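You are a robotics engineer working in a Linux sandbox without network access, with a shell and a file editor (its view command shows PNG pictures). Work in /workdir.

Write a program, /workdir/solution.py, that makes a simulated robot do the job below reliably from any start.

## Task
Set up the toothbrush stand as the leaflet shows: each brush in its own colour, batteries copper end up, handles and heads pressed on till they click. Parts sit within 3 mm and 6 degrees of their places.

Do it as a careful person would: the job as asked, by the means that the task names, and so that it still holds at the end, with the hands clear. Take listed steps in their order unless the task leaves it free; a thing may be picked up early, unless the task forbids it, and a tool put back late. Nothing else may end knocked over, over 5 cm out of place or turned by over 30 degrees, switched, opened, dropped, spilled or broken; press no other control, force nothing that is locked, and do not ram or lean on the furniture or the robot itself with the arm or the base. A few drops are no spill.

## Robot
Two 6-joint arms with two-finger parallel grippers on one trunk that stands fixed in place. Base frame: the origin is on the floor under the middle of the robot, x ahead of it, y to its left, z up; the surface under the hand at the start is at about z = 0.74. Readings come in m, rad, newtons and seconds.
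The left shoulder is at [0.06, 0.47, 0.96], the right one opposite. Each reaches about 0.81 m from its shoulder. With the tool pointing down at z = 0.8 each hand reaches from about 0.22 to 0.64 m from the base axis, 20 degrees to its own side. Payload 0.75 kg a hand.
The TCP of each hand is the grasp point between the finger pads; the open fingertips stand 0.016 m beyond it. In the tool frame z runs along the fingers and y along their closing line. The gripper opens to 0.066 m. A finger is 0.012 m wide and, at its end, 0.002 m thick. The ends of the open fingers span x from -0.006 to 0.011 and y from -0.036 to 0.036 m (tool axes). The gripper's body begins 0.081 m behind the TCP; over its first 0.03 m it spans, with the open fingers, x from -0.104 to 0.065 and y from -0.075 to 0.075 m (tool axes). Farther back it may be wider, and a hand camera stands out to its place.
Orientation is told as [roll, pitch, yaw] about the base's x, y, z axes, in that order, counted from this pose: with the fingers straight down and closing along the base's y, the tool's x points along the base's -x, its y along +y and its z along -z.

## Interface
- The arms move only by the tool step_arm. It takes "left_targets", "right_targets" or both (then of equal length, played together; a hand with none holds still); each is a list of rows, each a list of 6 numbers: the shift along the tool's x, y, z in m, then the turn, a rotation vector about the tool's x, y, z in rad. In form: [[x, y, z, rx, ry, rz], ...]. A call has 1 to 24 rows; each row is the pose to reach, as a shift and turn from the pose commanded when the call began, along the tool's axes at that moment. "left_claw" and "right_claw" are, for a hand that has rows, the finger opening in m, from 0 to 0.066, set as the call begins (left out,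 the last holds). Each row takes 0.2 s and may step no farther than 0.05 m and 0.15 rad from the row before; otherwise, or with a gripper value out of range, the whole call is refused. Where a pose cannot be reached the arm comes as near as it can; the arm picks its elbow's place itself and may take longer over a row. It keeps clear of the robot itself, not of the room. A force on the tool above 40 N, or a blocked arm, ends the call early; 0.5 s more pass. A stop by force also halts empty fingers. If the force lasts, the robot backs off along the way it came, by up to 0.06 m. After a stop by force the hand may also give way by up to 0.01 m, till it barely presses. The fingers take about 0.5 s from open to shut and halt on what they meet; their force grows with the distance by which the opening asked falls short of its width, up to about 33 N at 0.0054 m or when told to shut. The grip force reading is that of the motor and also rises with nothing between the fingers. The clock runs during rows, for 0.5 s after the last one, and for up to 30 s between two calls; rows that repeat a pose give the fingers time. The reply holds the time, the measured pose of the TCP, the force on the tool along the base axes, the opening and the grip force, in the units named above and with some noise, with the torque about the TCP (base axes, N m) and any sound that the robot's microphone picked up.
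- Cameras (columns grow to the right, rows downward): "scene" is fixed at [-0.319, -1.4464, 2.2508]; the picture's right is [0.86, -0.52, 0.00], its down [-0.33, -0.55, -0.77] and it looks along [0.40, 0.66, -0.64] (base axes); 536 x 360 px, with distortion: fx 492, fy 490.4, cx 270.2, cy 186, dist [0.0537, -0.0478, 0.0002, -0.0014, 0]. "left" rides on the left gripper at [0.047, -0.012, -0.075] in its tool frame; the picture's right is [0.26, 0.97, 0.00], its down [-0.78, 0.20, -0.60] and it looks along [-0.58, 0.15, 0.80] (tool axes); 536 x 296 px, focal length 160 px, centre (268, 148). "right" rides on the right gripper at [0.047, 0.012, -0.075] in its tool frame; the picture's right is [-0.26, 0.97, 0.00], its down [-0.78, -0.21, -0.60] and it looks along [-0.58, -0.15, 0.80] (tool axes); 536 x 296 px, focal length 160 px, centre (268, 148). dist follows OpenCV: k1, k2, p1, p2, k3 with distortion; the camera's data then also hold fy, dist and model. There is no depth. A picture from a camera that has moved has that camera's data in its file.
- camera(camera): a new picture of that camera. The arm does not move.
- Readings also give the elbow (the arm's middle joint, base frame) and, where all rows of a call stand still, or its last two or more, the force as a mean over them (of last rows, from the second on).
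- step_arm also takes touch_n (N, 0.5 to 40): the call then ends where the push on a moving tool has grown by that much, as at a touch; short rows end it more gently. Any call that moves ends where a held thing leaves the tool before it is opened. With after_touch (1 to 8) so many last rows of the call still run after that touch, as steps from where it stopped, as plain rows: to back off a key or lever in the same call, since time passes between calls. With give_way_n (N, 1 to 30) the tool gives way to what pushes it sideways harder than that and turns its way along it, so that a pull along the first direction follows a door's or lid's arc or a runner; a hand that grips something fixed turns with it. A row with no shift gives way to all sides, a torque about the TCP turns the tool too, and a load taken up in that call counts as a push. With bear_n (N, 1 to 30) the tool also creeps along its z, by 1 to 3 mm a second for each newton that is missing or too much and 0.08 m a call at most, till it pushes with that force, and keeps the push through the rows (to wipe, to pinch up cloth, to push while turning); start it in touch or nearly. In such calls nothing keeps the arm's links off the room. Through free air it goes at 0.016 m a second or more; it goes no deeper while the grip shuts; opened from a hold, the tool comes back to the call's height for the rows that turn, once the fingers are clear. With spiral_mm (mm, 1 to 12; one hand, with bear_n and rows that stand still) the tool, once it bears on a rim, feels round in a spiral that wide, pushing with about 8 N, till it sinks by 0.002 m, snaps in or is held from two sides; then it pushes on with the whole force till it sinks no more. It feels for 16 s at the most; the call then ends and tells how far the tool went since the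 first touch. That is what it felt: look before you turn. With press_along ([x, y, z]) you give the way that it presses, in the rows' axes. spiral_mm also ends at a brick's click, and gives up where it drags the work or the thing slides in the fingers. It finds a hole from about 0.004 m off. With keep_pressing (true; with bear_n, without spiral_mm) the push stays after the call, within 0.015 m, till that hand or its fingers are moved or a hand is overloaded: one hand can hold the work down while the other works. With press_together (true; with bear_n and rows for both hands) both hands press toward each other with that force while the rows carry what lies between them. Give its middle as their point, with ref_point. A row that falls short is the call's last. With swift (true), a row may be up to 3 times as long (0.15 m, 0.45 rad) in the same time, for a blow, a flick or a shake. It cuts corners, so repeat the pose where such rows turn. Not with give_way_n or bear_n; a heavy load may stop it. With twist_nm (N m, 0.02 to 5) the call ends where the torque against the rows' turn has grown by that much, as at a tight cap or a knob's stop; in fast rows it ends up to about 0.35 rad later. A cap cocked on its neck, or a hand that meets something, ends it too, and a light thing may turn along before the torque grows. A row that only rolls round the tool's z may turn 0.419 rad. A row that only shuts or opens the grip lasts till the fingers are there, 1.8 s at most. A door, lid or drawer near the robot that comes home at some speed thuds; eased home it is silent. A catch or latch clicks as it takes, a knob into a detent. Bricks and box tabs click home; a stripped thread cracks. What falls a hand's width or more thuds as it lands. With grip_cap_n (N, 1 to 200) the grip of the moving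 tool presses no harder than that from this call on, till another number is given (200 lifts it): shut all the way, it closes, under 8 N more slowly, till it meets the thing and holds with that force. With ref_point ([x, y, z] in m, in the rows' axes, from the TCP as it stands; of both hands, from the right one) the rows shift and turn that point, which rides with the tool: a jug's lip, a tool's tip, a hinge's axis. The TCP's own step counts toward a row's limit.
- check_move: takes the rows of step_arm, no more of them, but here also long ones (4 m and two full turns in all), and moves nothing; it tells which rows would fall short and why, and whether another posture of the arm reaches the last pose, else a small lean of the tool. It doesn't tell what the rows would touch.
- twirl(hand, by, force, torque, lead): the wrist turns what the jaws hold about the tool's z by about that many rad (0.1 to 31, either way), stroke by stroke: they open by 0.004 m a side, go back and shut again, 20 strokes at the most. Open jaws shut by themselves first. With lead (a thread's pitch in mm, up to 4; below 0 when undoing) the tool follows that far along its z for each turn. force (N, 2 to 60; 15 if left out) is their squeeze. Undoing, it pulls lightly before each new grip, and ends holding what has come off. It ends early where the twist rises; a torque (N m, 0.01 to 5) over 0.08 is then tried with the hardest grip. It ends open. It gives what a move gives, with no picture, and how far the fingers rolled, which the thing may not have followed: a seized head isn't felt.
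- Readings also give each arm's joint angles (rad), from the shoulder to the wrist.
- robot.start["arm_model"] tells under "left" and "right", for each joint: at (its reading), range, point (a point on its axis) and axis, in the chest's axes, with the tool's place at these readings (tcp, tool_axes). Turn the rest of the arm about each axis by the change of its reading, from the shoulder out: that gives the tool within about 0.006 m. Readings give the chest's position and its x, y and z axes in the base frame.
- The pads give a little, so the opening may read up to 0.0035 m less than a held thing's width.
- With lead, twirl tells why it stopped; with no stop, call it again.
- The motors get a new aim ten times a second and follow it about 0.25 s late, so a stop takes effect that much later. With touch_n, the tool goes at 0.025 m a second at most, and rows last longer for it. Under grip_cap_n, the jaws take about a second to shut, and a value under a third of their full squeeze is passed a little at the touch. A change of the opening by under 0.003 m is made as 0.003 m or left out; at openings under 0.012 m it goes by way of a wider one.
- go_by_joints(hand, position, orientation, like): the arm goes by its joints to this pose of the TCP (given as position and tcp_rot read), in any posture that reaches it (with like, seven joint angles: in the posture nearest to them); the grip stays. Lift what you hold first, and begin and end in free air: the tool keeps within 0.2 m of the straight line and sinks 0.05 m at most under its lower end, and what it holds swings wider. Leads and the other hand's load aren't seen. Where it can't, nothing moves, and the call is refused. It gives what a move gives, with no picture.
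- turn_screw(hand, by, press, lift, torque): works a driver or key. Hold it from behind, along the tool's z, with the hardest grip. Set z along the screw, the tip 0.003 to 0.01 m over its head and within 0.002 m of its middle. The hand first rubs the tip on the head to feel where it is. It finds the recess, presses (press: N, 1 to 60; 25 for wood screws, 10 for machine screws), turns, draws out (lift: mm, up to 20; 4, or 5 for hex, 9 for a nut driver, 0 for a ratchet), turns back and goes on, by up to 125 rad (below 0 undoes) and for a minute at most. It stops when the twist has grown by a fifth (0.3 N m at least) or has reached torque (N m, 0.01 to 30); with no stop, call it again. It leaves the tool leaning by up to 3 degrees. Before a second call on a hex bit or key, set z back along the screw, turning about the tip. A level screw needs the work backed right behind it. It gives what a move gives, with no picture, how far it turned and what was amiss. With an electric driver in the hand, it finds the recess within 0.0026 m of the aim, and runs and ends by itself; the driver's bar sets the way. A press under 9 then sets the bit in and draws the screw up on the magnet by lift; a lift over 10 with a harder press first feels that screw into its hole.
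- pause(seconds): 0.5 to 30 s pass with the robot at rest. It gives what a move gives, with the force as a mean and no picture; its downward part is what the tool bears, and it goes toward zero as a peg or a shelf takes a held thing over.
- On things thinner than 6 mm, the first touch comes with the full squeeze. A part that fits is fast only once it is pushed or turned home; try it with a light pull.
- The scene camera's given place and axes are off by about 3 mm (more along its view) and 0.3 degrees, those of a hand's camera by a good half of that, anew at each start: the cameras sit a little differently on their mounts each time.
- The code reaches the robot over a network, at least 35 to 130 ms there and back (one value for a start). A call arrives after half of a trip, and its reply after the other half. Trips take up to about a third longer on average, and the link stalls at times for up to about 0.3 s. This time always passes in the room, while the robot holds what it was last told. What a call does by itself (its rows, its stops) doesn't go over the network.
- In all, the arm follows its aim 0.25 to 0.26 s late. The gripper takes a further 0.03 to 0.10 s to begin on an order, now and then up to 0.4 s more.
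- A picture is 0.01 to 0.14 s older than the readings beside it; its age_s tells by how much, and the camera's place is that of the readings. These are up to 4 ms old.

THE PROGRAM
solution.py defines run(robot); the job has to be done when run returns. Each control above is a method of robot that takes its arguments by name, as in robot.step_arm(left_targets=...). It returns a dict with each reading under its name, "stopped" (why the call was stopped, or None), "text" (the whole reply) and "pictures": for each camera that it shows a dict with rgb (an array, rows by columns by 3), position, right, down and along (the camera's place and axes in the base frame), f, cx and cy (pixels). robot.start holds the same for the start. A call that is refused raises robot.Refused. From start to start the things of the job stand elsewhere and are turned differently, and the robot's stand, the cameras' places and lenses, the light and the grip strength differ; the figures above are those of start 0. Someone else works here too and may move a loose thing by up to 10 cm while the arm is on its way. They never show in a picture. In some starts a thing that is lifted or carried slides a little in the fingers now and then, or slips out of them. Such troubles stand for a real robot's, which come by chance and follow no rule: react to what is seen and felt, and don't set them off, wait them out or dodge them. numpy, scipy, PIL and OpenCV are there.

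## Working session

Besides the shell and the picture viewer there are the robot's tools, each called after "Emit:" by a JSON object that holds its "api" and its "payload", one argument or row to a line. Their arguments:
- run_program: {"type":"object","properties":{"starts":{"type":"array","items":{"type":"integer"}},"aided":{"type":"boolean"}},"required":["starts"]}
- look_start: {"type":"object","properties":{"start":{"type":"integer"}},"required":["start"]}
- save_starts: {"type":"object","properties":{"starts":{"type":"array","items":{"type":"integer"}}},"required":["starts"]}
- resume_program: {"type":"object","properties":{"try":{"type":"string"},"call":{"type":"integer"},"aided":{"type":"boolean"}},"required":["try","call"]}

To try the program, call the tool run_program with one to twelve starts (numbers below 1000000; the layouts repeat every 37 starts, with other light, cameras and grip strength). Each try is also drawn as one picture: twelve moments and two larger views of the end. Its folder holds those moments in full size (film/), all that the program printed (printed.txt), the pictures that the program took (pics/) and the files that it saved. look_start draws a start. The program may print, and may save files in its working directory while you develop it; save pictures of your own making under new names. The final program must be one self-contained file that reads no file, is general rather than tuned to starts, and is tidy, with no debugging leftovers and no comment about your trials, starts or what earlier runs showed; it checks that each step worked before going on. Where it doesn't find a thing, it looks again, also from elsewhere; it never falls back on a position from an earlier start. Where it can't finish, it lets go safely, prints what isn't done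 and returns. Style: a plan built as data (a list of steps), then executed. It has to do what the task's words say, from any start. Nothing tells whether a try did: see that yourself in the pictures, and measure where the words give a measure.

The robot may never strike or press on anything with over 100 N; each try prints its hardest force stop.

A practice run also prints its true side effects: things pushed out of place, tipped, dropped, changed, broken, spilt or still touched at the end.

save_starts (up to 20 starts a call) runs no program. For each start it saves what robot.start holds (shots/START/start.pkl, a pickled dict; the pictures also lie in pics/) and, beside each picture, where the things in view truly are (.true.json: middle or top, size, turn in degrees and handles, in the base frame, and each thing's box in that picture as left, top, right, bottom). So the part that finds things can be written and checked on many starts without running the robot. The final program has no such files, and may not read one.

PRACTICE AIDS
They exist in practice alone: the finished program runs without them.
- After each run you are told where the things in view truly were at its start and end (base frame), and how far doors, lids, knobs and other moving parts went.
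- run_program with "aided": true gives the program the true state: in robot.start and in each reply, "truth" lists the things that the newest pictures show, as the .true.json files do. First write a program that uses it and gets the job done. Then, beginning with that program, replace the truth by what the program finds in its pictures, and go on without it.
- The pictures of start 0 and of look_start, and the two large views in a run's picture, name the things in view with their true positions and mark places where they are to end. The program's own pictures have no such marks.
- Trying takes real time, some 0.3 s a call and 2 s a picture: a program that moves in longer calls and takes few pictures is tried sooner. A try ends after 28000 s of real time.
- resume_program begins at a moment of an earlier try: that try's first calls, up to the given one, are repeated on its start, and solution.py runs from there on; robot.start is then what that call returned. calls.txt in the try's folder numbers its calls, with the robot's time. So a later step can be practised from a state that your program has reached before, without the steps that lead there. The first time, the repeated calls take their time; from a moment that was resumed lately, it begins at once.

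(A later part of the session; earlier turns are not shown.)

```bash
cd /workdir; ls; wc -l src/*.py dev.py; cat build.sh; cat src/a_head.py src/b_shapes.py
```

```text
b1.py
build.sh
dev.py
ed.py
j.py
k1.py
kin0.py
m1.py
mont.py
n.sh
old
p1.py
p2.py
pics
rp.py
runs
s1.py
s2.py
shots
solution.py
src
start0
t1.py
t2.py
t3.py
t4.py
topview.py
tr.py
up.py
v
x_run.py
   54 src/a_head.py
   97 src/b_shapes.py
   92 src/c_belief.py
  210 src/d_arm.py
  192 src/e_see.py
  108 src/f_find.py
  100 src/g_plan.py
  401 src/h_job.py
   72 dev.py
 1326 total
#!/bin/bash
# ./build.sh final | ./build.sh [RESUME] [STOP_AT] [ONLY]
cd /workdir
if [ "$1" = final ]; then cat src/*.py | grep -v '  #D$' > solution.py; else cat src/*.py dev.py > solution.py; echo "RESUME, STOP_AT, ONLY = ${1:-None}, ${2:-None}, ${3:-None}" >> solution.py; fi
python3 -c "import ast;ast.parse(open('solution.py').read())" && wc -l solution.py
import cv2
import numpy as np
from scipy.spatial.transform import Rotation

MM = 0.001
DEG = np.pi / 180
UP = np.array([0.0, 0.0, 1.0])
FLAT = np.array([1.0, 1.0, 0.0])
PAD = np.array([4, 0, 6]) * MM  # the middle of the pads' ends, in tool axes


class Trouble(Exception):
    """A step did not work."""


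class Dropped(Trouble):
    """What the hand held has left it."""


def turn(vector):
    return cv2.Rodrigues(np.asarray(vector, float))[0]


def turn_of(R):
    return Rotation.from_matrix(R).as_rotvec()


def spin(angle):
    return turn(UP * angle)


def unit(v):
    return v / (np.linalg.norm(v, axis=-1, keepdims=True) + 1e-12)


def norm(v):
    return float(np.linalg.norm(v))


def wrap(angle):
    return (angle + np.pi) % (2 * np.pi) - np.pi


def bearing(v):
    return float(np.arctan2(v[1], v[0]))


def skew(v):
    return np.array([[0, -v[2], v[1]], [v[2], 0, -v[0]], [-v[1], v[0], 0]])


def spread(shift, angle):
    """Six standard deviations from shifts in mm and turns in degrees."""
    return np.r_[np.broadcast_to(shift, 3) * MM, np.broadcast_to(angle, 3) * DEG]


# ---------------------------------------------------------------- shapes (given in mm)

class Lathe:
    """A turned piece of one colour: radius against height."""

    def __init__(self, colour, profile, at=(0, 0, 0)):
        self.colour, self.profile, self.at = colour, np.array(profile) * MM, np.array(at) * MM
        a = np.linspace(0, 2 * np.pi, 24, endpoint=False)
        rings = [self.at + np.c_[r * np.cos(a), r * np.sin(a), z + 0 * a] for r, z in self.profile]
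        self.hulls = np.array([np.vstack(pair) for pair in zip(rings, rings[1:])])
        self.middle = self.hulls.mean((0, 1))

    def radius(self, z):
        return np.interp(z, self.profile[:, 1], self.profile[:, 0])

    def outline(self, eye, step):
        """Points of the outline as seen from `eye`, and their outward normals."""
        eye = eye - self.at
        far, toward = np.hypot(*eye[:2]), bearing(eye)
        P = np.vstack([[0, self.profile[0, 1]], self.profile, [0, self.profile[-1, 1]]])
        runs = np.diff(P, axis=0)
        faces = unit(np.c_[runs[:, 1], -runs[:, 0]])
        rows = []
        for start, run, n in zip(P, runs, faces):
            cosine = (start[0] + n[1] / n[0] * (start[1] - eye[2])) / far if n[0] > 1e-3 else 1
            if abs(cosine) < 1:
                k = max(1, round(norm(run) / step))
                along = start + np.outer((np.arange(k) + 0.5) / k, run)
                for a in toward + np.arccos(cosine), toward - np.arccos(cosine):
                    rows.append(np.c_[along, np.tile([*n, a], (k, 1))])
        for (r, z), m, n in zip(P[1:], faces, faces[1:]):
            if m[0] * n[1] > m[1] * n[0]:
                a = np.linspace(0, 2 * np.pi, max(8, int(2 * np.pi * r / step)), endpoint=False)
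                sight = np.c_[far * np.cos(a - toward) - r, eye[2] - z + 0 * a]
                normal = unit(np.outer(abs(sight @ n), m) + np.outer(abs(sight @ m), n))
                rows.append(np.c_[r + 0 * a, z + 0 * a, normal, a][(sight @ m) * (sight @ n) < 0])
        r, z, nr, nz, a = np.vstack(rows).T
        return np.c_[r * np.cos(a), r * np.sin(a), z] + self.at, np.c_[nr * np.cos(a), nr * np.sin(a), nz]


class Block:
    """A convex stack of rectangles of one colour: half depth, half width and height of each."""

    def __init__(self, colour, levels, at=(0, 0, 0)):
        self.colour, self.at = colour, np.array(at) * MM
        corners = [(i * x, j * y, z) for x, y, z in levels for i in (1, -1) for j in (1, -1)]
        self.hulls = np.array([corners]) * MM + self.at
        self.middle = self.hulls.mean((0, 1))

    def radius(self, z):
        return 0 * z + 0.8 * self.hulls[..., 1].max()

    def outline(self, eye, step):
        corners = self.hulls[0]
        rays, ahead = corners - eye, unit(self.middle - eye)
        across = unit(np.cross(ahead, [0.3, 0.5, 0.8]))
        flat = np.c_[rays @ across, rays @ np.cross(ahead, across)] / (rays @ ahead)[:, None]
        order = cv2.convexHull((flat * 1e3).astype("f4"), returnPoints=False)[:, 0]
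        points, normals = [], []
        for i, j in zip(order, np.roll(order, 1)):
            k = max(1, int(norm(corners[i] - corners[j]) / step))
            n = unit(np.cross(rays[i], rays[j]))
            points.append(corners[i] + np.outer((np.arange(k) + 0.5) / k, corners[j] - corners[i]))
            normals.append(np.tile(-np.sign(n @ ahead) * n, (k, 1)))
        return np.vstack(points), np.vstack(normals)


# ---------------------------------------------------------------- the kit

TABLE, TRAY, SLAB = 0.74, 8 * MM, 16 * MM
RINGS = {"blue": (-38, 97.5), "pink": (-38, 32.5), "green": (-38, -32.5), "yellow": (-38, -97.5)}
REAR_RINGS = {"timer": (32, 90), "tube": (32, 5), "beaker": (32, -88)}
SIZES = {"timer": (85, 15), "tube": (125, 14), "beaker": (81, 28), "cup": (43, 12.5), "battery": (50, 7),
         "handle": (104, 12.5), "head": (75, 7)}  # height and radius


def pieces_of(kind, colour):
    """What a thing looks like. Its origin is under its middle and its front faces -x.

    Plain pieces only hide what is behind them.
    """
    return {
        "stand": [Block("grey", [(68, 135, 5), (68, 135, 13.5), (65.5, 132.5, 16)])]
        + [Lathe(c, [(15.8, 16), (15.8, 31)], (*at, 0)) for c, at in RINGS.items()],
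        "timer": [Lathe("purple", [(15, 0), (15, 12.5)]), Lathe("plain", [(13.5, 12.5), (13.5, 72)]),
                  Lathe("purple", [(15, 72), (15, 85)])],
        "tube": [Lathe("teal", [(12.4, 0), (13.4, 1.5), (13.9, 40)]), Lathe("plain", [(13.9, 40), (14, 70)]),
                 Block("teal", [(1.5, 20.5, 119), (1, 20.5, 125)])],
        "beaker": [Lathe("orange", [(24, 0), (28.1, 81)])],
        "cup": [Lathe(colour, [(12, 0), (12.4, 33), (9.8, 33), (9.8, 43)])],
        "battery": [Lathe("black", [(7, 0), (7, 33.8)]), Lathe("copper", [(7, 33.8), (7, 49)])],
        "handle": [Lathe(colour, [(12.2, 0), (12.3, 54), (11.5, 72), (9.1, 85.5)])],
        "head": [Lathe(colour, [(6.8, 0), (6.9, 16), (6, 26), (4.1, 36), (3.1, 46), (3.2, 55)]),
                 Block(colour, [(2.2, 5.1, 56), (2.2, 5.1, 75)])],
    }[kind]
```

```bash
cd /workdir; cat src/c_belief.py src/d_arm.py
```

```text
# ---------------------------------------------------------------- what is known, and how well

class Belief:
    """One Kalman filter over the arms' errors, the cameras' mounts and the poses of all things."""

    def __init__(self):
        self.members, self.cov = [], np.zeros((0, 0))

    def add(self, member, sigma):
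        member.slots = slice(len(self.cov), len(self.cov) + len(sigma))
        self.members.append(member)
        self.cov = np.pad(self.cov, (0, len(sigma)))
        self.cov[member.slots, member.slots] = np.diag(np.square(sigma))

    def shift(self, step):
        for member in self.members:
            member.shift(step[member.slots])

    def observe(self, H, miss, sigma):
        gain = self.cov @ H.T @ np.linalg.inv(H @ self.cov @ H.T + np.diag(np.square(sigma)))
        self.shift(gain @ miss)
        self.cov = self.cov - gain @ H @ self.cov

    def save(self):
        return self.cov.copy(), [member.state() for member in self.members]

    def restore(self, saved):
        self.cov = saved[0].copy()
        for member, state in zip(self.members, saved[1]):
            member.__dict__.update(state)


class Body:
    """A rigid thing whose pose is kept relative to its parent: a hand, the stand or the room."""

    def __init__(self, belief, kind, colour=None):
        self.belief, self.kind, self.colour = belief, kind, colour
        self.name = "%s %s" % (colour, kind) if colour else kind
        self.pieces = pieces_of(kind, colour) if kind != "camera" else []
        self.parent, self.p, self.R, self.known = None, np.zeros(3), np.eye(3), False
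        self.match, self.shown, self.sunk = 0.0, 0, -1.0  # how well and how much it showed; its hidden depth
        self.height, self.radius = np.array(SIZES.get(kind, (0, 0))) * MM
        belief.add(self, spread(1, 1))

    def pose(self):
        if self.parent is None:
            return self.p, self.R
        p, R = self.parent.pose()
        return p + R @ self.p, R @ self.R

    def yaw(self):
        return bearing(self.pose()[1][:, 0])

    def twist(self):
        """How the filter's numbers move this body, as a twist about the room's origin."""
        if self.parent is None:
            J, R = np.zeros((6, len(self.belief.cov))), np.eye(3)
        else:
            J, R = self.parent.twist(), self.parent.pose()[1]
        J[:, self.slots] = np.block([[R, skew(self.pose()[0]) @ R], [0 * R, R]])
        return J

    def shift(self, step):
        self.p, self.R = self.p + step[:3], turn(step[3:]) @ self.R

    def state(self):
        return {key: getattr(self, key) for key in ("parent", "p", "R", "known")}

    def put(self, p, R, sigma, parent=None, pivot=None):
        """Start afresh from a pose in the room."""
        origin, axes = (np.zeros(3), np.eye(3)) if parent is None else parent.pose()
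        self.parent, self.p, self.R, self.known = parent, (p - origin) @ axes, axes.T @ R, True
        self.belief.cov[self.slots] = self.belief.cov[:, self.slots] = 0
        self.blur(sigma, pivot)

    def blur(self, sigma, pivot=None):
        """It may have moved by about `sigma`, turning about `pivot` (in its parent's frame)."""
        T = np.eye(6)
        if pivot is not None:
            T[:3, 3:] = skew(pivot - self.p)
        self.belief.cov[self.slots, self.slots] += T @ np.diag(np.square(sigma) + 1e-10) @ T.T

    def loosen(self, amount):
        """It may have been nudged: in the fingers, in its socket or on the table."""
        if self.parent is None:
            self.blur(amount * spread([1, 1, 0], [0, 0, 0.5]))
        elif isinstance(self.parent, Body):
            self.blur(amount * spread(0.3, 0.3))
        else:
            self.blur(amount * spread([0.4, 0.1, 0.4], [0.6, 1.5, 0.5]), PAD)


# ---------------------------------------------------------------- arms

DOWN = np.diag([-1.0, 1.0, -1.0])
JOINTS = [0, 1, 3, 4, 5, 6]
FINE = [1, 3, 4, 5]  # of these, the ones for small corrections
SAG = np.array([0, -12.5, 2, 0, -13, 0]) * 1e-3  # middle of each joint's dead band
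PLAY = np.array([3.2, 19.5, 7.5, 3.0, 3.0, 3.0]) * 1e-3  # its half width
STICK = np.array([0.7, 1.5, 1.8, 2.5, 2.5, 2.5]) * 1e-3  # scatter of where a joint comes to rest
STIFFNESS = np.array([180, 180, 180, 45, 45, 35.0])
DRIFT = np.array([4, 4, 4, 5, 5, 5]) * 1e-3  # the share of the joints' errors that changes with posture
OPEN = 0.066


def tool_axes(heading, lean):
    """Fingers pointing down, then leant forward by `lean` toward `heading`."""
    return spin(heading) @ turn([0, -lean, 0]) @ DOWN


def camera_axes(picture):
    return Rotation.from_matrix(np.array([picture[k] for k in ("right", "down", "along")]).T).as_matrix()


class Arm:
    """One arm. It moves in true coordinates and makes up for its joints' errors and friction."""

    def __init__(self, robot, side, belief):
        self.robot, self.side, self.belief = robot, side, belief
        self.sign = 1 if side == "left" else -1
        model = robot.start["arm_model"][side]
        chest = np.array(robot.start["chest position"])
        self.zero = np.array(model["at"])[JOINTS]
        self.limits = np.array(model["range"])[JOINTS]
        self.points = np.array(model["point"])[JOINTS] + chest
        self.axes = unit(np.array(model["axis"])[JOINTS])
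        self.tcp = np.array(model["tcp"]) + chest
        self.tool = Rotation.from_matrix(np.array(model["tool_axes"]).T).as_matrix()
        self.shoulder = self.points[1]
        self.errors = np.zeros(12)  # lasting joint offsets, then those that drift
        belief.add(self, np.r_[[0.04] * 6, DRIFT])
        self.read(robot.start)
        self.command, self.seen_at = self.q.copy(), self.q.copy()
        self.friction = np.c_[SAG, PLAY]
        self.friction_cov = np.array([np.diag([0.01 ** 2, (0.2 * d) ** 2]) for d in PLAY])
        picture, (p, R) = robot.start["pictures"][side], self.pose()
        self.mount_axes, self.mount_places = R.T @ camera_axes(picture), []
        self.camera = Body(belief, "camera")
        self.camera.put(np.array(picture["position"]), camera_axes(picture), spread(1.7, 0.2), self)
        self.gain, self.held = np.ones(3), None

    def forward(self, q):
        R, t, axes, points = np.eye(3), np.zeros(3), np.empty((6, 3)), np.empty((6, 3))
        for j, angle in enumerate(q - self.zero):
            axes[j], points[j] = R @ self.axes[j], R @ self.points[j] + t
            R = R @ turn(self.axes[j] * angle)
            t = points[j] - R @ self.points[j]
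        p = R @ self.tcp + t
        return p, R @ self.tool, np.vstack([np.cross(axes, p - points).T, axes.T])

    def true(self, q):
        return self.forward(q + self.errors[:6] + self.errors[6:])

    def pose(self):
        return self.true(self.q)[:2]

    def twist(self):
        p, _, J = self.true(self.q)
        J[:3] += skew(p) @ J[3:]
        full = np.zeros((6, len(self.belief.cov)))
        full[:, self.slots] = np.hstack([J, J])
        return full

    def shift(self, step):
        self.errors = self.errors + step

    def state(self):
        return {"errors": self.errors}

    def drift(self):
        """Forget the part of the errors that belongs to the posture last seen from."""
        keep = 0.97 * np.exp(-norm(self.q - self.seen_at) / 1.5)
        slots, cov = np.arange(self.slots.start + 6, self.slots.stop), self.belief.cov
        cov[slots] *= keep
        cov[:, slots] *= keep
        cov[slots, slots] += (1 - keep ** 2) * DRIFT ** 2
        self.errors, self.seen_at = self.errors * np.repeat([1, keep], 6), self.q

    def joints_for(self, p, R, near=None):
        """Joint readings that put the TCP at a pose (elbow up, wrist bent down), or None."""
        q = near
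        if q is None:
            toward = bearing(p - 0.2 * R[:, 2] - self.shoulder)
            q = np.array([toward, 0.5, 1.5, 0, 1.2, wrap(toward - bearing(R[:, 1]) + np.pi / 2)])
        for _ in range(25):
            p1, R1, J = self.true(q)
            miss = np.r_[p - p1, 0.3 * cv2.Rodrigues(R @ R1.T)[0].ravel()]
            if norm(miss) < 3e-5:
                return q
            J[3:] *= 0.3
            step = np.linalg.solve(J.T @ J + 1e-5 * np.eye(6), J.T @ miss)
            q = np.clip(q + step / max(1, norm(step) / 0.5), *self.limits.T)
        return None

    def locate(self, q, p, R, trust):
        """Refine rounded joint readings with the tool pose that the robot derives from them."""
        p1, R1, J = self.forward(q)
        weight = np.array([5, 5, 5, 1.5, 1.5, 1.5])
        miss, J = np.r_[p - p1, turn_of(R @ R1.T)] * weight, J * weight[:, None]
        self.q = q + np.linalg.solve(J.T @ J + trust * np.eye(6), J.T @ miss)

    def read(self, reply):
        self.reply, self.gap = reply, reply[self.side + "_finger_gap"]
        R = Rotation.from_euler("xyz", reply[self.side + "_tcp_rot"]).as_matrix() @ DOWN
        self.locate(np.array(reply[self.side + "_joint angles"])[JOINTS], reply[self.side + "_position"], R, 0.3)

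    def picture(self):
        picture = self.robot.camera(camera=self.side)["pictures"][self.side]
        R = camera_axes(picture) @ self.mount_axes.T
        self.mount_places.append((picture["position"] - self.forward(self.q)[0]) @ R)
        self.locate(self.q, picture["position"] - R @ np.mean(self.mount_places[:40], 0), R, 0.02)
        self.drift()
        return picture

    def send(self, commands, claw=None, **options):
        """Play joint commands as rows of step_arm."""
        path, poses = [self.command], [self.forward(self.command)]
        for q in commands:
            (p0, R0, _), (p1, R1, _) = poses[-1], self.forward(q)
            n = int(max(norm(p1 - p0) / 0.042, norm(turn_of(R1 @ R0.T)) / 0.13)) + 1
            path += list(np.linspace(path[-1], q, n + 1)[1:])
            poses += [self.forward(q) for q in path[-n:]]
        if claw is not None:
            options[self.side + "_claw"] = float(np.clip(claw, 0, OPEN))
        self.heard = ""
        for i in range(1, len(path), 24):
            p0, R0, _ = poses[i - 1]
            rows = [np.r_[(p - p0) @ R0, turn_of(R0.T @ R)].tolist() for p, R, _ in poses[i:i + 24]]
            self.read(self.robot.step_arm(**{self.side + "_targets": rows}, **options))
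            self.command = path[i:i + 24][-1]
            self.heard += str(self.reply.get("heard", ""))
            if self.reply["stopped"]:
                self.command = self.q + self.friction[:, 0]
                self.friction_cov[:, 0, 0] += self.friction[:, 1] ** 2
                break
        if self.held and self.gap < 0.005:
            self.held.known, self.held.parent, self.held = False, None, None
            raise Dropped("something slipped from the %s hand" % self.side)

    def follow(self, path, claw=None, force=None, **options):
        """Lead the joints along a path, each command ahead by the joint's dead band.

        With `force` (one for each pose, or one for all) the commands also lie so far beyond
        the path that the tool pushes with that force.
        """
        middle, play = self.friction.T
        side = np.clip((self.command - self.q - middle) / play, -1, 1) * np.any(path != self.q, axis=0)
        start, last, commands = self.q, self.q, []
        for q in path:
            side = np.clip(side + (q - last) / 4e-4, -1, 1)
            commands.append(q + middle + play * side)
            last = q
        if force is not None:
            forces = np.broadcast_to(force, (len(path), 3))
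            commands = [c + self.bend(q, f) for c, q, f in zip(commands, path, forces)]
        self.send(commands + commands[-1:], claw, **options)
        if force is None and not self.reply["stopped"]:
            self.learn_friction(side, norm(last - start))

    def bend(self, q, force):
        """How far the joints give under a force along the line through the tool or what it holds."""
        p, R, J = self.true(q)
        lever = R @ self.held.p if self.held else np.zeros(3)
        return J.T @ np.r_[force, np.cross(lever, force)] / STIFFNESS

    def learn_friction(self, side, travel):
        for j in np.flatnonzero(np.abs(side) == 1):
            cov, h = self.friction_cov[j], np.array([1, side[j]])
            cov[0, 0] += 0.1 * STICK[j] ** 2 + (0.01 * travel) ** 2
            gain = cov @ h / (h @ cov @ h + STICK[j] ** 2)
            self.friction[j] += gain * (self.command[j] - self.q[j] - h @ self.friction[j])
            cov -= np.outer(gain, h @ cov)
        self.friction[:, 1] = np.clip(self.friction[:, 1], 0.3 * PLAY, 2 * PLAY)

    def line(self, p, R, step=0.02, start=None):
        """The joint path along a straight line."""
        q = self.q if start is None else start
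        p0, R0, _ = self.true(q)
        w = turn_of(R @ R0.T)
        n, path = int(max(norm(p - p0) / step, norm(w) / (5 * step))) + 1, []
        for t in np.arange(1, n + 1) / n:
            q = self.joints_for(p0 + t * (p - p0), turn(t * w) @ R0, q)
            if q is None:
                raise Trouble("a pose is out of the %s arm's reach" % self.side)
            path.append(q)
        return path

    def move(self, p, R=None, step=0.02, **options):
        self.follow(self.line(p, self.pose()[1] if R is None else R, step), **options)

    def nudge(self, point, shifts, **options):
        """Shift a point that rides with the tool by a few millimetres. The base and the elbow stay stuck."""
        p, _, J = self.true(self.q)
        rates = np.vstack([J[:3] + skew(p - point) @ J[3:], J[5]])[:, FINE]
        path = np.tile(self.q, (len(shifts), 1))
        path[:, FINE] += np.linalg.solve(rates, np.pad(shifts, ((0, 0), (0, 1))).T).T
        self.follow(path, **options)

    def grip(self, opening, **options):
        self.send([self.q + self.friction[:, 0]] * 4, opening, **options)
```

```bash
cd /workdir; cat src/e_see.py src/f_find.py
```

```text
# ---------------------------------------------------------------- seeing

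# hue, half width of the hue and least saturation
HUES = {"blue": (210, 25, 0.35), "pink": (338, 22, 0.24), "green": (125, 32, 0.22), "yellow": (52, 13, 0.35),
        "orange": (24, 13, 0.55), "purple": (268, 30, 0.2), "teal": (168, 20, 0.22), "copper": (32, 12, 0.3)}
WOOD = (38, 0.66)  # the table's hue and its greatest saturation
CHROMA = np.eye(3) - 0.98 / 3
FINGER = np.array([(x, y, z) for z, xs, ys in ((16, (-2, 9.5), (0, 2)), (-68, (-18, 35), (0, 24)))
                   for x in xs for y in ys]) * MM


def ramp(x, width):
    return np.clip(x / width * 0.5 + 0.5, 0, 1)


def sample(image, uv):
    uv = uv.astype("f4")
    return cv2.remap(image, uv[..., 0], uv[..., 1], cv2.INTER_LINEAR, borderMode=cv2.BORDER_REPLICATE)


class View:
    """A picture from a hand camera."""

    def __init__(self, arm, picture):
        self.arm, self.picture, self.f = arm, picture, picture["f"]
        self.centre = np.array([picture["cx"], picture["cy"]]) - 0.5
        self.size = np.array(picture["rgb"].shape[1::-1])
        self.balance()
        self.aim()
        p, R = arm.pose()
        self.fingers = np.zeros(self.size[::-1], np.uint8)
        for side in (1, -1):
            self.fill(self.fingers, p + (FINGER + [0, arm.gap / 2, 0]) * [1, side, 1] @ R.T, 1)

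    def balance(self):
        self.rgb = (self.picture["rgb"] / 255 * self.arm.gain).astype("f4")
        self.hsv, self.maps = cv2.cvtColor(self.rgb, cv2.COLOR_RGB2HSV), {}

    def aim(self):
        self.p, self.R = self.arm.camera.pose()

    def project(self, points):
        d = (points - self.p) @ self.R
        return d[..., :2] / np.maximum(d[..., 2:], 1e-3) * self.f + self.centre

    def ground(self, uv, z):
        """Where the rays through pixels meet a height."""
        rays = np.c_[(uv - self.centre) / self.f, np.ones(len(uv))] @ self.R.T
        return self.p + rays * (z - self.p[2]) / np.minimum(rays[:, 2:], -1e-3)

    def inside(self, uv, border=3):
        return ((uv > border) & (uv < self.size - 1 - border)).all(-1)

    def fill(self, image, points, value):
        corners = (np.clip(self.project(points), -2e3, 2e3) * 16).astype("i4")
        cv2.fillConvexPoly(image, cv2.convexHull(corners), value, shift=4)

    def like(self, colour):
        """For each pixel, how much it is of that colour."""
        if colour not in self.maps:
            hue, saturation, value = self.hsv.transpose(2, 0, 1)
            if colour == "grey":
                like = ramp(0.3 - saturation, 0.1)
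            elif colour == "speckle":
                rough = cv2.blur(abs(value - cv2.blur(value, (7, 7))), (7, 7)) / (cv2.blur(value, (7, 7)) + 0.1)
                like = self.like("grey") * ramp(rough - 0.04, 0.02) * ramp(value - 0.2, 0.1)
            elif colour == "black":
                like = ramp(0.25 - value, 0.08)
            else:
                middle, width, least = HUES[colour]
                like = ramp(width - abs((hue - middle + 180) % 360 - 180), 4)
                like = like * ramp(saturation - least, 0.1) * ramp(saturation * value - 0.06, 0.03)
                if colour in ("yellow", "orange"):
                    like *= ramp(abs(hue - WOOD[0]) / 4 + (saturation - WOOD[1]) / 0.2 - 1, 0.6)
            self.maps[colour] = like.astype("f4")
        return self.maps[colour]

    def paint(self, bodies):
        """The pieces in view from far to near, and a picture of their numbers."""
        layers = []
        for body in bodies:
            p, R = body.pose()
            for piece in body.pieces:
                offset = p + R @ piece.middle - self.p
                if piece.colour == "grey":
                    layers.append((9, body, piece, p, R))
                elif offset @ self.R[:, 2] > 0.03 and self.inside(self.project(offset + self.p), -80):
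                    far = norm(offset[:2]) + 0.1 * abs(offset[2]) - (body.parent is self.arm)
                    layers.append((far, body, piece, p, R))
        layers = [layer[1:] for layer in sorted(layers, key=lambda layer: -layer[0])]
        numbers = np.full(self.size[::-1], -1, np.int16)
        for k, (_, piece, p, R) in enumerate(layers):
            for hull in p + piece.hulls @ R.T:
                if ((hull - self.p) @ self.R[:, 2]).max() > 0.01:
                    self.fill(numbers, hull, k)
        numbers[self.fingers > 0] = len(layers)
        return layers, numbers

    def outlines(self, bodies):
        """The visible outline of each piece: points on its body, their pixels and their normals there."""
        layers, numbers = self.paint(bodies)
        colours = np.array([piece.colour for _, piece, _, _ in layers] + ["finger", ""])
        for k, (body, piece, p, R) in enumerate(layers):
            if piece.colour == "plain":
                continue
            step = (4 if piece.colour == "grey" else 1.5) * norm(p + R @ piece.middle - self.p) / self.f
            points, normals = piece.outline((self.p - p) @ R, step)
            uv, normals = self.project(p + points @ R.T), unit((normals @ R.T @ self.R)[:, :2])
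            keep = self.inside(uv, 4) & (points[:, 2] > (5.1 * MM if piece.colour == "grey" else body.sunk))
            points, uv, normals = points[keep], uv[keep], normals[keep]
            outer, inner = (numbers[tuple(np.rint(uv + t * normals).astype(int).T[::-1])] for t in (2.5, -1))
            keep = (outer < k) & (colours[outer] != piece.colour) & ((inner <= k) | (colours[inner] == piece.colour))
            if keep.sum() > 2:
                yield body, piece, points[keep], uv[keep], normals[keep]

    def edges(self, colour, uv, normals, reach):
        """How far out along each normal the colour ends, and whether it does so clearly."""
        t, rows = np.arange(-reach - 4, reach + 4.01, 0.5), np.arange(len(uv))
        across = uv[:, None] + t[:, None] * normals[:, None]
        total, j = np.cumsum(sample(self.like(colour), across), 1), np.arange(8, len(t) - 8)
        drop = (total[:, j - 1] - total[:, j - 6] - total[:, j + 5] + total[:, j]) / 5
        k = j[np.argmax(drop - 0.15 * abs(t[j]) / reach, 1)]
        clear = drop[rows, k - 8] > 0.3
        if reach > 3:
            return t[k], clear
        rgb = sample(self.rgb, across)
        change = (rgb[rows, k - 4] - rgb[rows, k + 4]) @ (np.eye(3) if colour == "black" else CHROMA)
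        slope = cv2.GaussianBlur(-np.gradient(np.einsum("ntc,nc->nt", rgb, unit(change)), axis=1), (5, 1), 1.0)
        k = k - 3 + np.argmax(slope[rows[:, None], k[:, None] + np.arange(-3, 4)], 1)
        a, b, c = (slope[rows, k + i] for i in (-1, 0, 1))
        finer = 0.5 * (a - c) / np.minimum(a - 2 * b + c, -1e-9)
        return t[k] + 0.5 * finer, clear & (abs(finer) <= 0.6) & (b > 0.008)

    def marks(self, bodies, ignore, reach):
        """For each body and piece: outline points, where the picture has them, normals, and which are clear."""
        marks = {}
        for body, piece, points, uv, normals in self.outlines(bodies):
            if body not in ignore:
                out, clear = self.edges(piece.colour, uv, normals, reach)
                marks.setdefault(body, []).append((piece, points, uv + out[:, None] * normals, normals, clear))
        return marks

    def fit(self, bodies, ignore=(), guide=None):
        """Update the belief so that the bodies' outlines lie on the picture's edges; rate each body.

        A guide, made of rough marks, brings the outlines near first.
        """
        belief = self.arm.belief
        self.aim()
        prior, moved = np.linalg.inv(belief.cov), np.zeros(len(belief.cov))
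        for reach in (200, 7, 7, 4, 2, 2) if guide else (7, 4, 2, 2):
            marks = guide if reach == 200 else self.marks(bodies, ignore, reach)
            camera = self.arm.camera.twist()
            twists = {body: body.twist() - camera for body in marks}
            for scale in (0.6 * reach, 0.35 * reach):
                H, g = prior.copy(), -prior @ moved
                for body, twist in twists.items():
                    h, b = self.evidence(body, marks[body], scale)
                    H += twist.T @ h @ twist
                    g += twist.T @ b
                step = np.linalg.solve(H, g)
                belief.shift(step)
                moved += step
                self.aim()
        belief.cov = np.linalg.inv(H)
        belief.cov = (belief.cov + belief.cov.T) / 2
        for body in bodies:
            if body not in marks and body not in ignore:
                body.match, body.shown = 0.0, 0

    def evidence(self, body, marks, scale):
        """What a body's edges tell about its twist relative to the camera."""
        (p, R), H, g, hits = body.pose(), np.zeros((6, 6)), np.zeros(6), []
        for piece, points, uv, normals, clear in marks:
            points = p + points @ R.T
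            d = (points - self.p) @ self.R
            miss = ((uv - self.project(points)) * normals).sum(1)
            G = np.c_[normals, -(normals * d[:, :2]).sum(1) / d[:, 2]] * self.f / d[:, 2:] @ self.R.T
            # Two more unknowns: the piece looks swollen, and its glossy flanks fade into the background.
            pixel = d[:, 2].mean() / self.f
            flank = (1 - (unit(self.project(points + R[:, 2] * MM) - self.project(points)) * normals).sum(1) ** 2) ** 4
            J = np.c_[G, np.cross(points, G), np.ones(len(G)), flank]
            weight = clear / (1 + (miss / scale) ** 2) ** 2 * 2.0 / (1 + len(G) / 60)
            h, b = J.T @ (J * weight[:, None]), J.T @ (weight * miss)
            k = h[:6, 6:] @ np.linalg.inv(h[6:, 6:] + np.diag([0.25 ** -2, (0.5 * MM / pixel) ** -2]))
            H += h[:6, :6] - k @ h[6:, :6]
            g += b[:6] - k @ b[6:]
            hits += list(clear & (abs(miss) < 1.2 + 0.6 * MM / pixel))
        body.match, body.shown = (np.mean(hits) if hits else 0.0), len(hits)
        return H, g


# ---------------------------------------------------------------- finding

GRID = np.stack(np.meshgrid(np.linspace(0.17, 0.9, 244), np.linspace(-0.62, 0.7, 440), 0), -1).reshape(-1, 3)


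def seen_share(view, image, points):
    """An image's value at points of the room, and which of them the view shows."""
    uv = view.project(points).reshape(len(points), -1, 2)
    shown = view.inside(uv, 0) & (sample(view.fingers, uv) == 0)
    return sample(image, uv) * shown, shown


def search_stand(view):
    """The stand's likeliest pose in one view, as (score, place, axes)."""
    soft = {c: cv2.GaussianBlur(cv2.morphologyEx(view.like(c), cv2.MORPH_CLOSE, np.ones((13, 13))), (0, 0), 3)
            for c in RINGS}
    rings = {c: np.array([*at, 26]) * MM for c, at in RINGS.items()}
    slab = np.array([(x, y, 17) for x in (-60, 5, 55) for y in (-125, -65, 0, 65, 125)]) * MM
    best = (0, None, None)
    for anchor in "pink", "green":
        spots = GRID + UP * (TABLE + 26 * MM)
        values = seen_share(view, soft[anchor], spots.reshape(-1, 440, 3))[0].ravel()
        spots = spots[np.argsort(-values)[:1500]]
        for yaw in np.arange(-75, 76, 3) * DEG:
            for scale in 0.88, 1, 1.12:
                axes = spin(yaw) * [scale, scale, 1]
                origin = (spots - axes @ rings[anchor])[:, None]
                colours = sum(seen_share(view, soft[c], origin + axes @ rings[c])[0][:, 0] for c in RINGS) / 4
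                speckle, shown = seen_share(view, view.like("speckle"), origin + slab @ axes.T)
                score = colours * speckle.sum(1) / (shown.sum(1) + 2)
                if score.max() > best[0]:
                    best = (score.max(), origin[score.argmax(), 0], spin(yaw))
    return best


def stand_guide(view, stand, p, R):
    """Rough marks that lead the stand's outline to a pose found in this view."""
    points = np.repeat([piece.middle for piece in stand.pieces[1:]], 2, axis=0)
    normals = np.tile(np.eye(2), (4, 1))
    return {stand: [(stand.pieces[0], points, view.project(p + points @ R.T), normals, np.ones(8, bool))]}


def likeness(view, maps, body, feet, axes):
    """How well a view fits the body with its foot and axis so, and how much of it would show."""
    sight = feet + axes * body.height / 2 - view.p
    margin = 2.5 * np.linalg.norm(sight, axis=1, keepdims=True) / view.f + 1 * MM
    sight = unit(sight)
    side = unit(np.cross(axes, sight))
    along, steep = np.cross(sight, side), abs((axes * sight).sum(1, keepdims=True))
    score, count, whole = 0, 0, 0
    for k, piece in enumerate(body.pieces):
        if piece.colour == "plain":
            continue
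        low, high = piece.hulls[..., 2].min(), piece.hulls[..., 2].max()
        levels = np.linspace(low + 2 * MM, high - 2 * MM, 2 + int((high - low) / 0.012))
        radii = piece.radius(levels)
        inner = [feet + axes * z + side * r * u for z, r in zip(levels, radii) for u in (-0.55, 0, 0.55)]
        outer = [feet + axes * z + side * (r + margin) * u for z, r in zip(levels, radii) for u in (-1, 1)]
        ends = [(feet + axes * z + along * u * (r * steep + margin), feet + axes * z + along * u * (r * steep - margin))
                for z, r, u in ((low, radii[0], -1), (high, radii[-1], 1))]
        ends = ends[:1] * (k == 0) + ends[1:] * (k == len(body.pieces) - 1)
        inner, outer = inner + [end[1] for end in ends] * 2, outer + [end[0] for end in ends] * 2
        (a, shown), (b, clear) = (seen_share(view, maps[piece.colour], np.stack(x, 1)) for x in (inner, outer))
        score = score + (a.sum(1) - b.sum(1) * shown.sum(1) / np.maximum(clear.sum(1), 1) * 1.2)
        count, whole = count + shown.sum(1), whole + len(inner)
    return score / whole, count / whole


def search_part(views, part, others, lying=False):
    """A part's likeliest pose in some views, apart from the other things, as (score, foot, axis)."""
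    main = max(part.pieces, key=lambda piece: np.ptp(piece.hulls[..., 2]) * (piece.colour in HUES))
    middles = GRID + UP * (TABLE + TRAY + (part.radius - 4 * MM if lying else main.middle[2]))
    maps, votes = [], 0
    for view in views:
        layers, numbers = view.paint(others)
        colours = np.array([piece.colour for _, piece, _, _ in layers] + ["finger", ""])[numbers]
        maps.append({piece.colour: view.like(piece.colour)
                     * (1 - cv2.dilate((colours == piece.colour).astype("f4"), np.ones((3, 3))))
                     for piece in part.pieces if piece.colour != "plain"})
        votes = votes + seen_share(view, maps[-1][main.colour], middles.reshape(-1, 440, 3))[0].ravel()
    middles = middles[np.argsort(-votes)[:min(2500, np.count_nonzero(votes > 0.3) + 1)]]
    best = (0, None, None)
    for axis in [spin(a)[:, 0] for a in np.arange(0, 360, 10) * DEG] if lying else [UP]:
        feet, axes = middles - axis * main.middle[2], np.tile(axis, (len(middles), 1))
        scores, shown = np.sum([likeness(v, m, part, feet, axes) for v, m in zip(views, maps)], 0)
        scores = scores / (np.maximum(shown, 1) + 0.3)
        if scores.max() > best[0]:
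            best = (scores.max(), feet[scores.argmax()], axis)
    return best


def search_held(view, part):
    """The held part's likeliest pose after a slide or a swing between the pads, as (score, foot, axes)."""
    (foot, axes), (p, R) = part.pose(), view.arm.pose()
    pivot, maps = p + R @ PAD, {piece.colour: view.like(piece.colour) for piece in part.pieces if piece.colour != "plain"}
    along, across = (x.reshape(-1, 1) * MM for x in np.meshgrid(np.arange(-21, 13, 3), np.arange(-6, 7, 2)))
    best = (-1, None, None)
    for swing in np.arange(-45, 46, 3) * DEG:
        T = turn(R[:, 1] * swing)
        axis = T @ axes[:, 2]
        feet = pivot + T @ (foot - pivot) + along * axis + across * np.cross(axis, R[:, 1])
        scores, shown = likeness(view, maps, part, feet, np.tile(axis, (len(feet), 1)))
        scores = scores / np.maximum(shown, 0.5) - 0.2 * abs(swing) - 8 * np.hypot(along, across)[:, 0]
        if scores.max() > best[0]:
            best = (scores.max(), feet[scores.argmax()], T @ axes)
    return best
```

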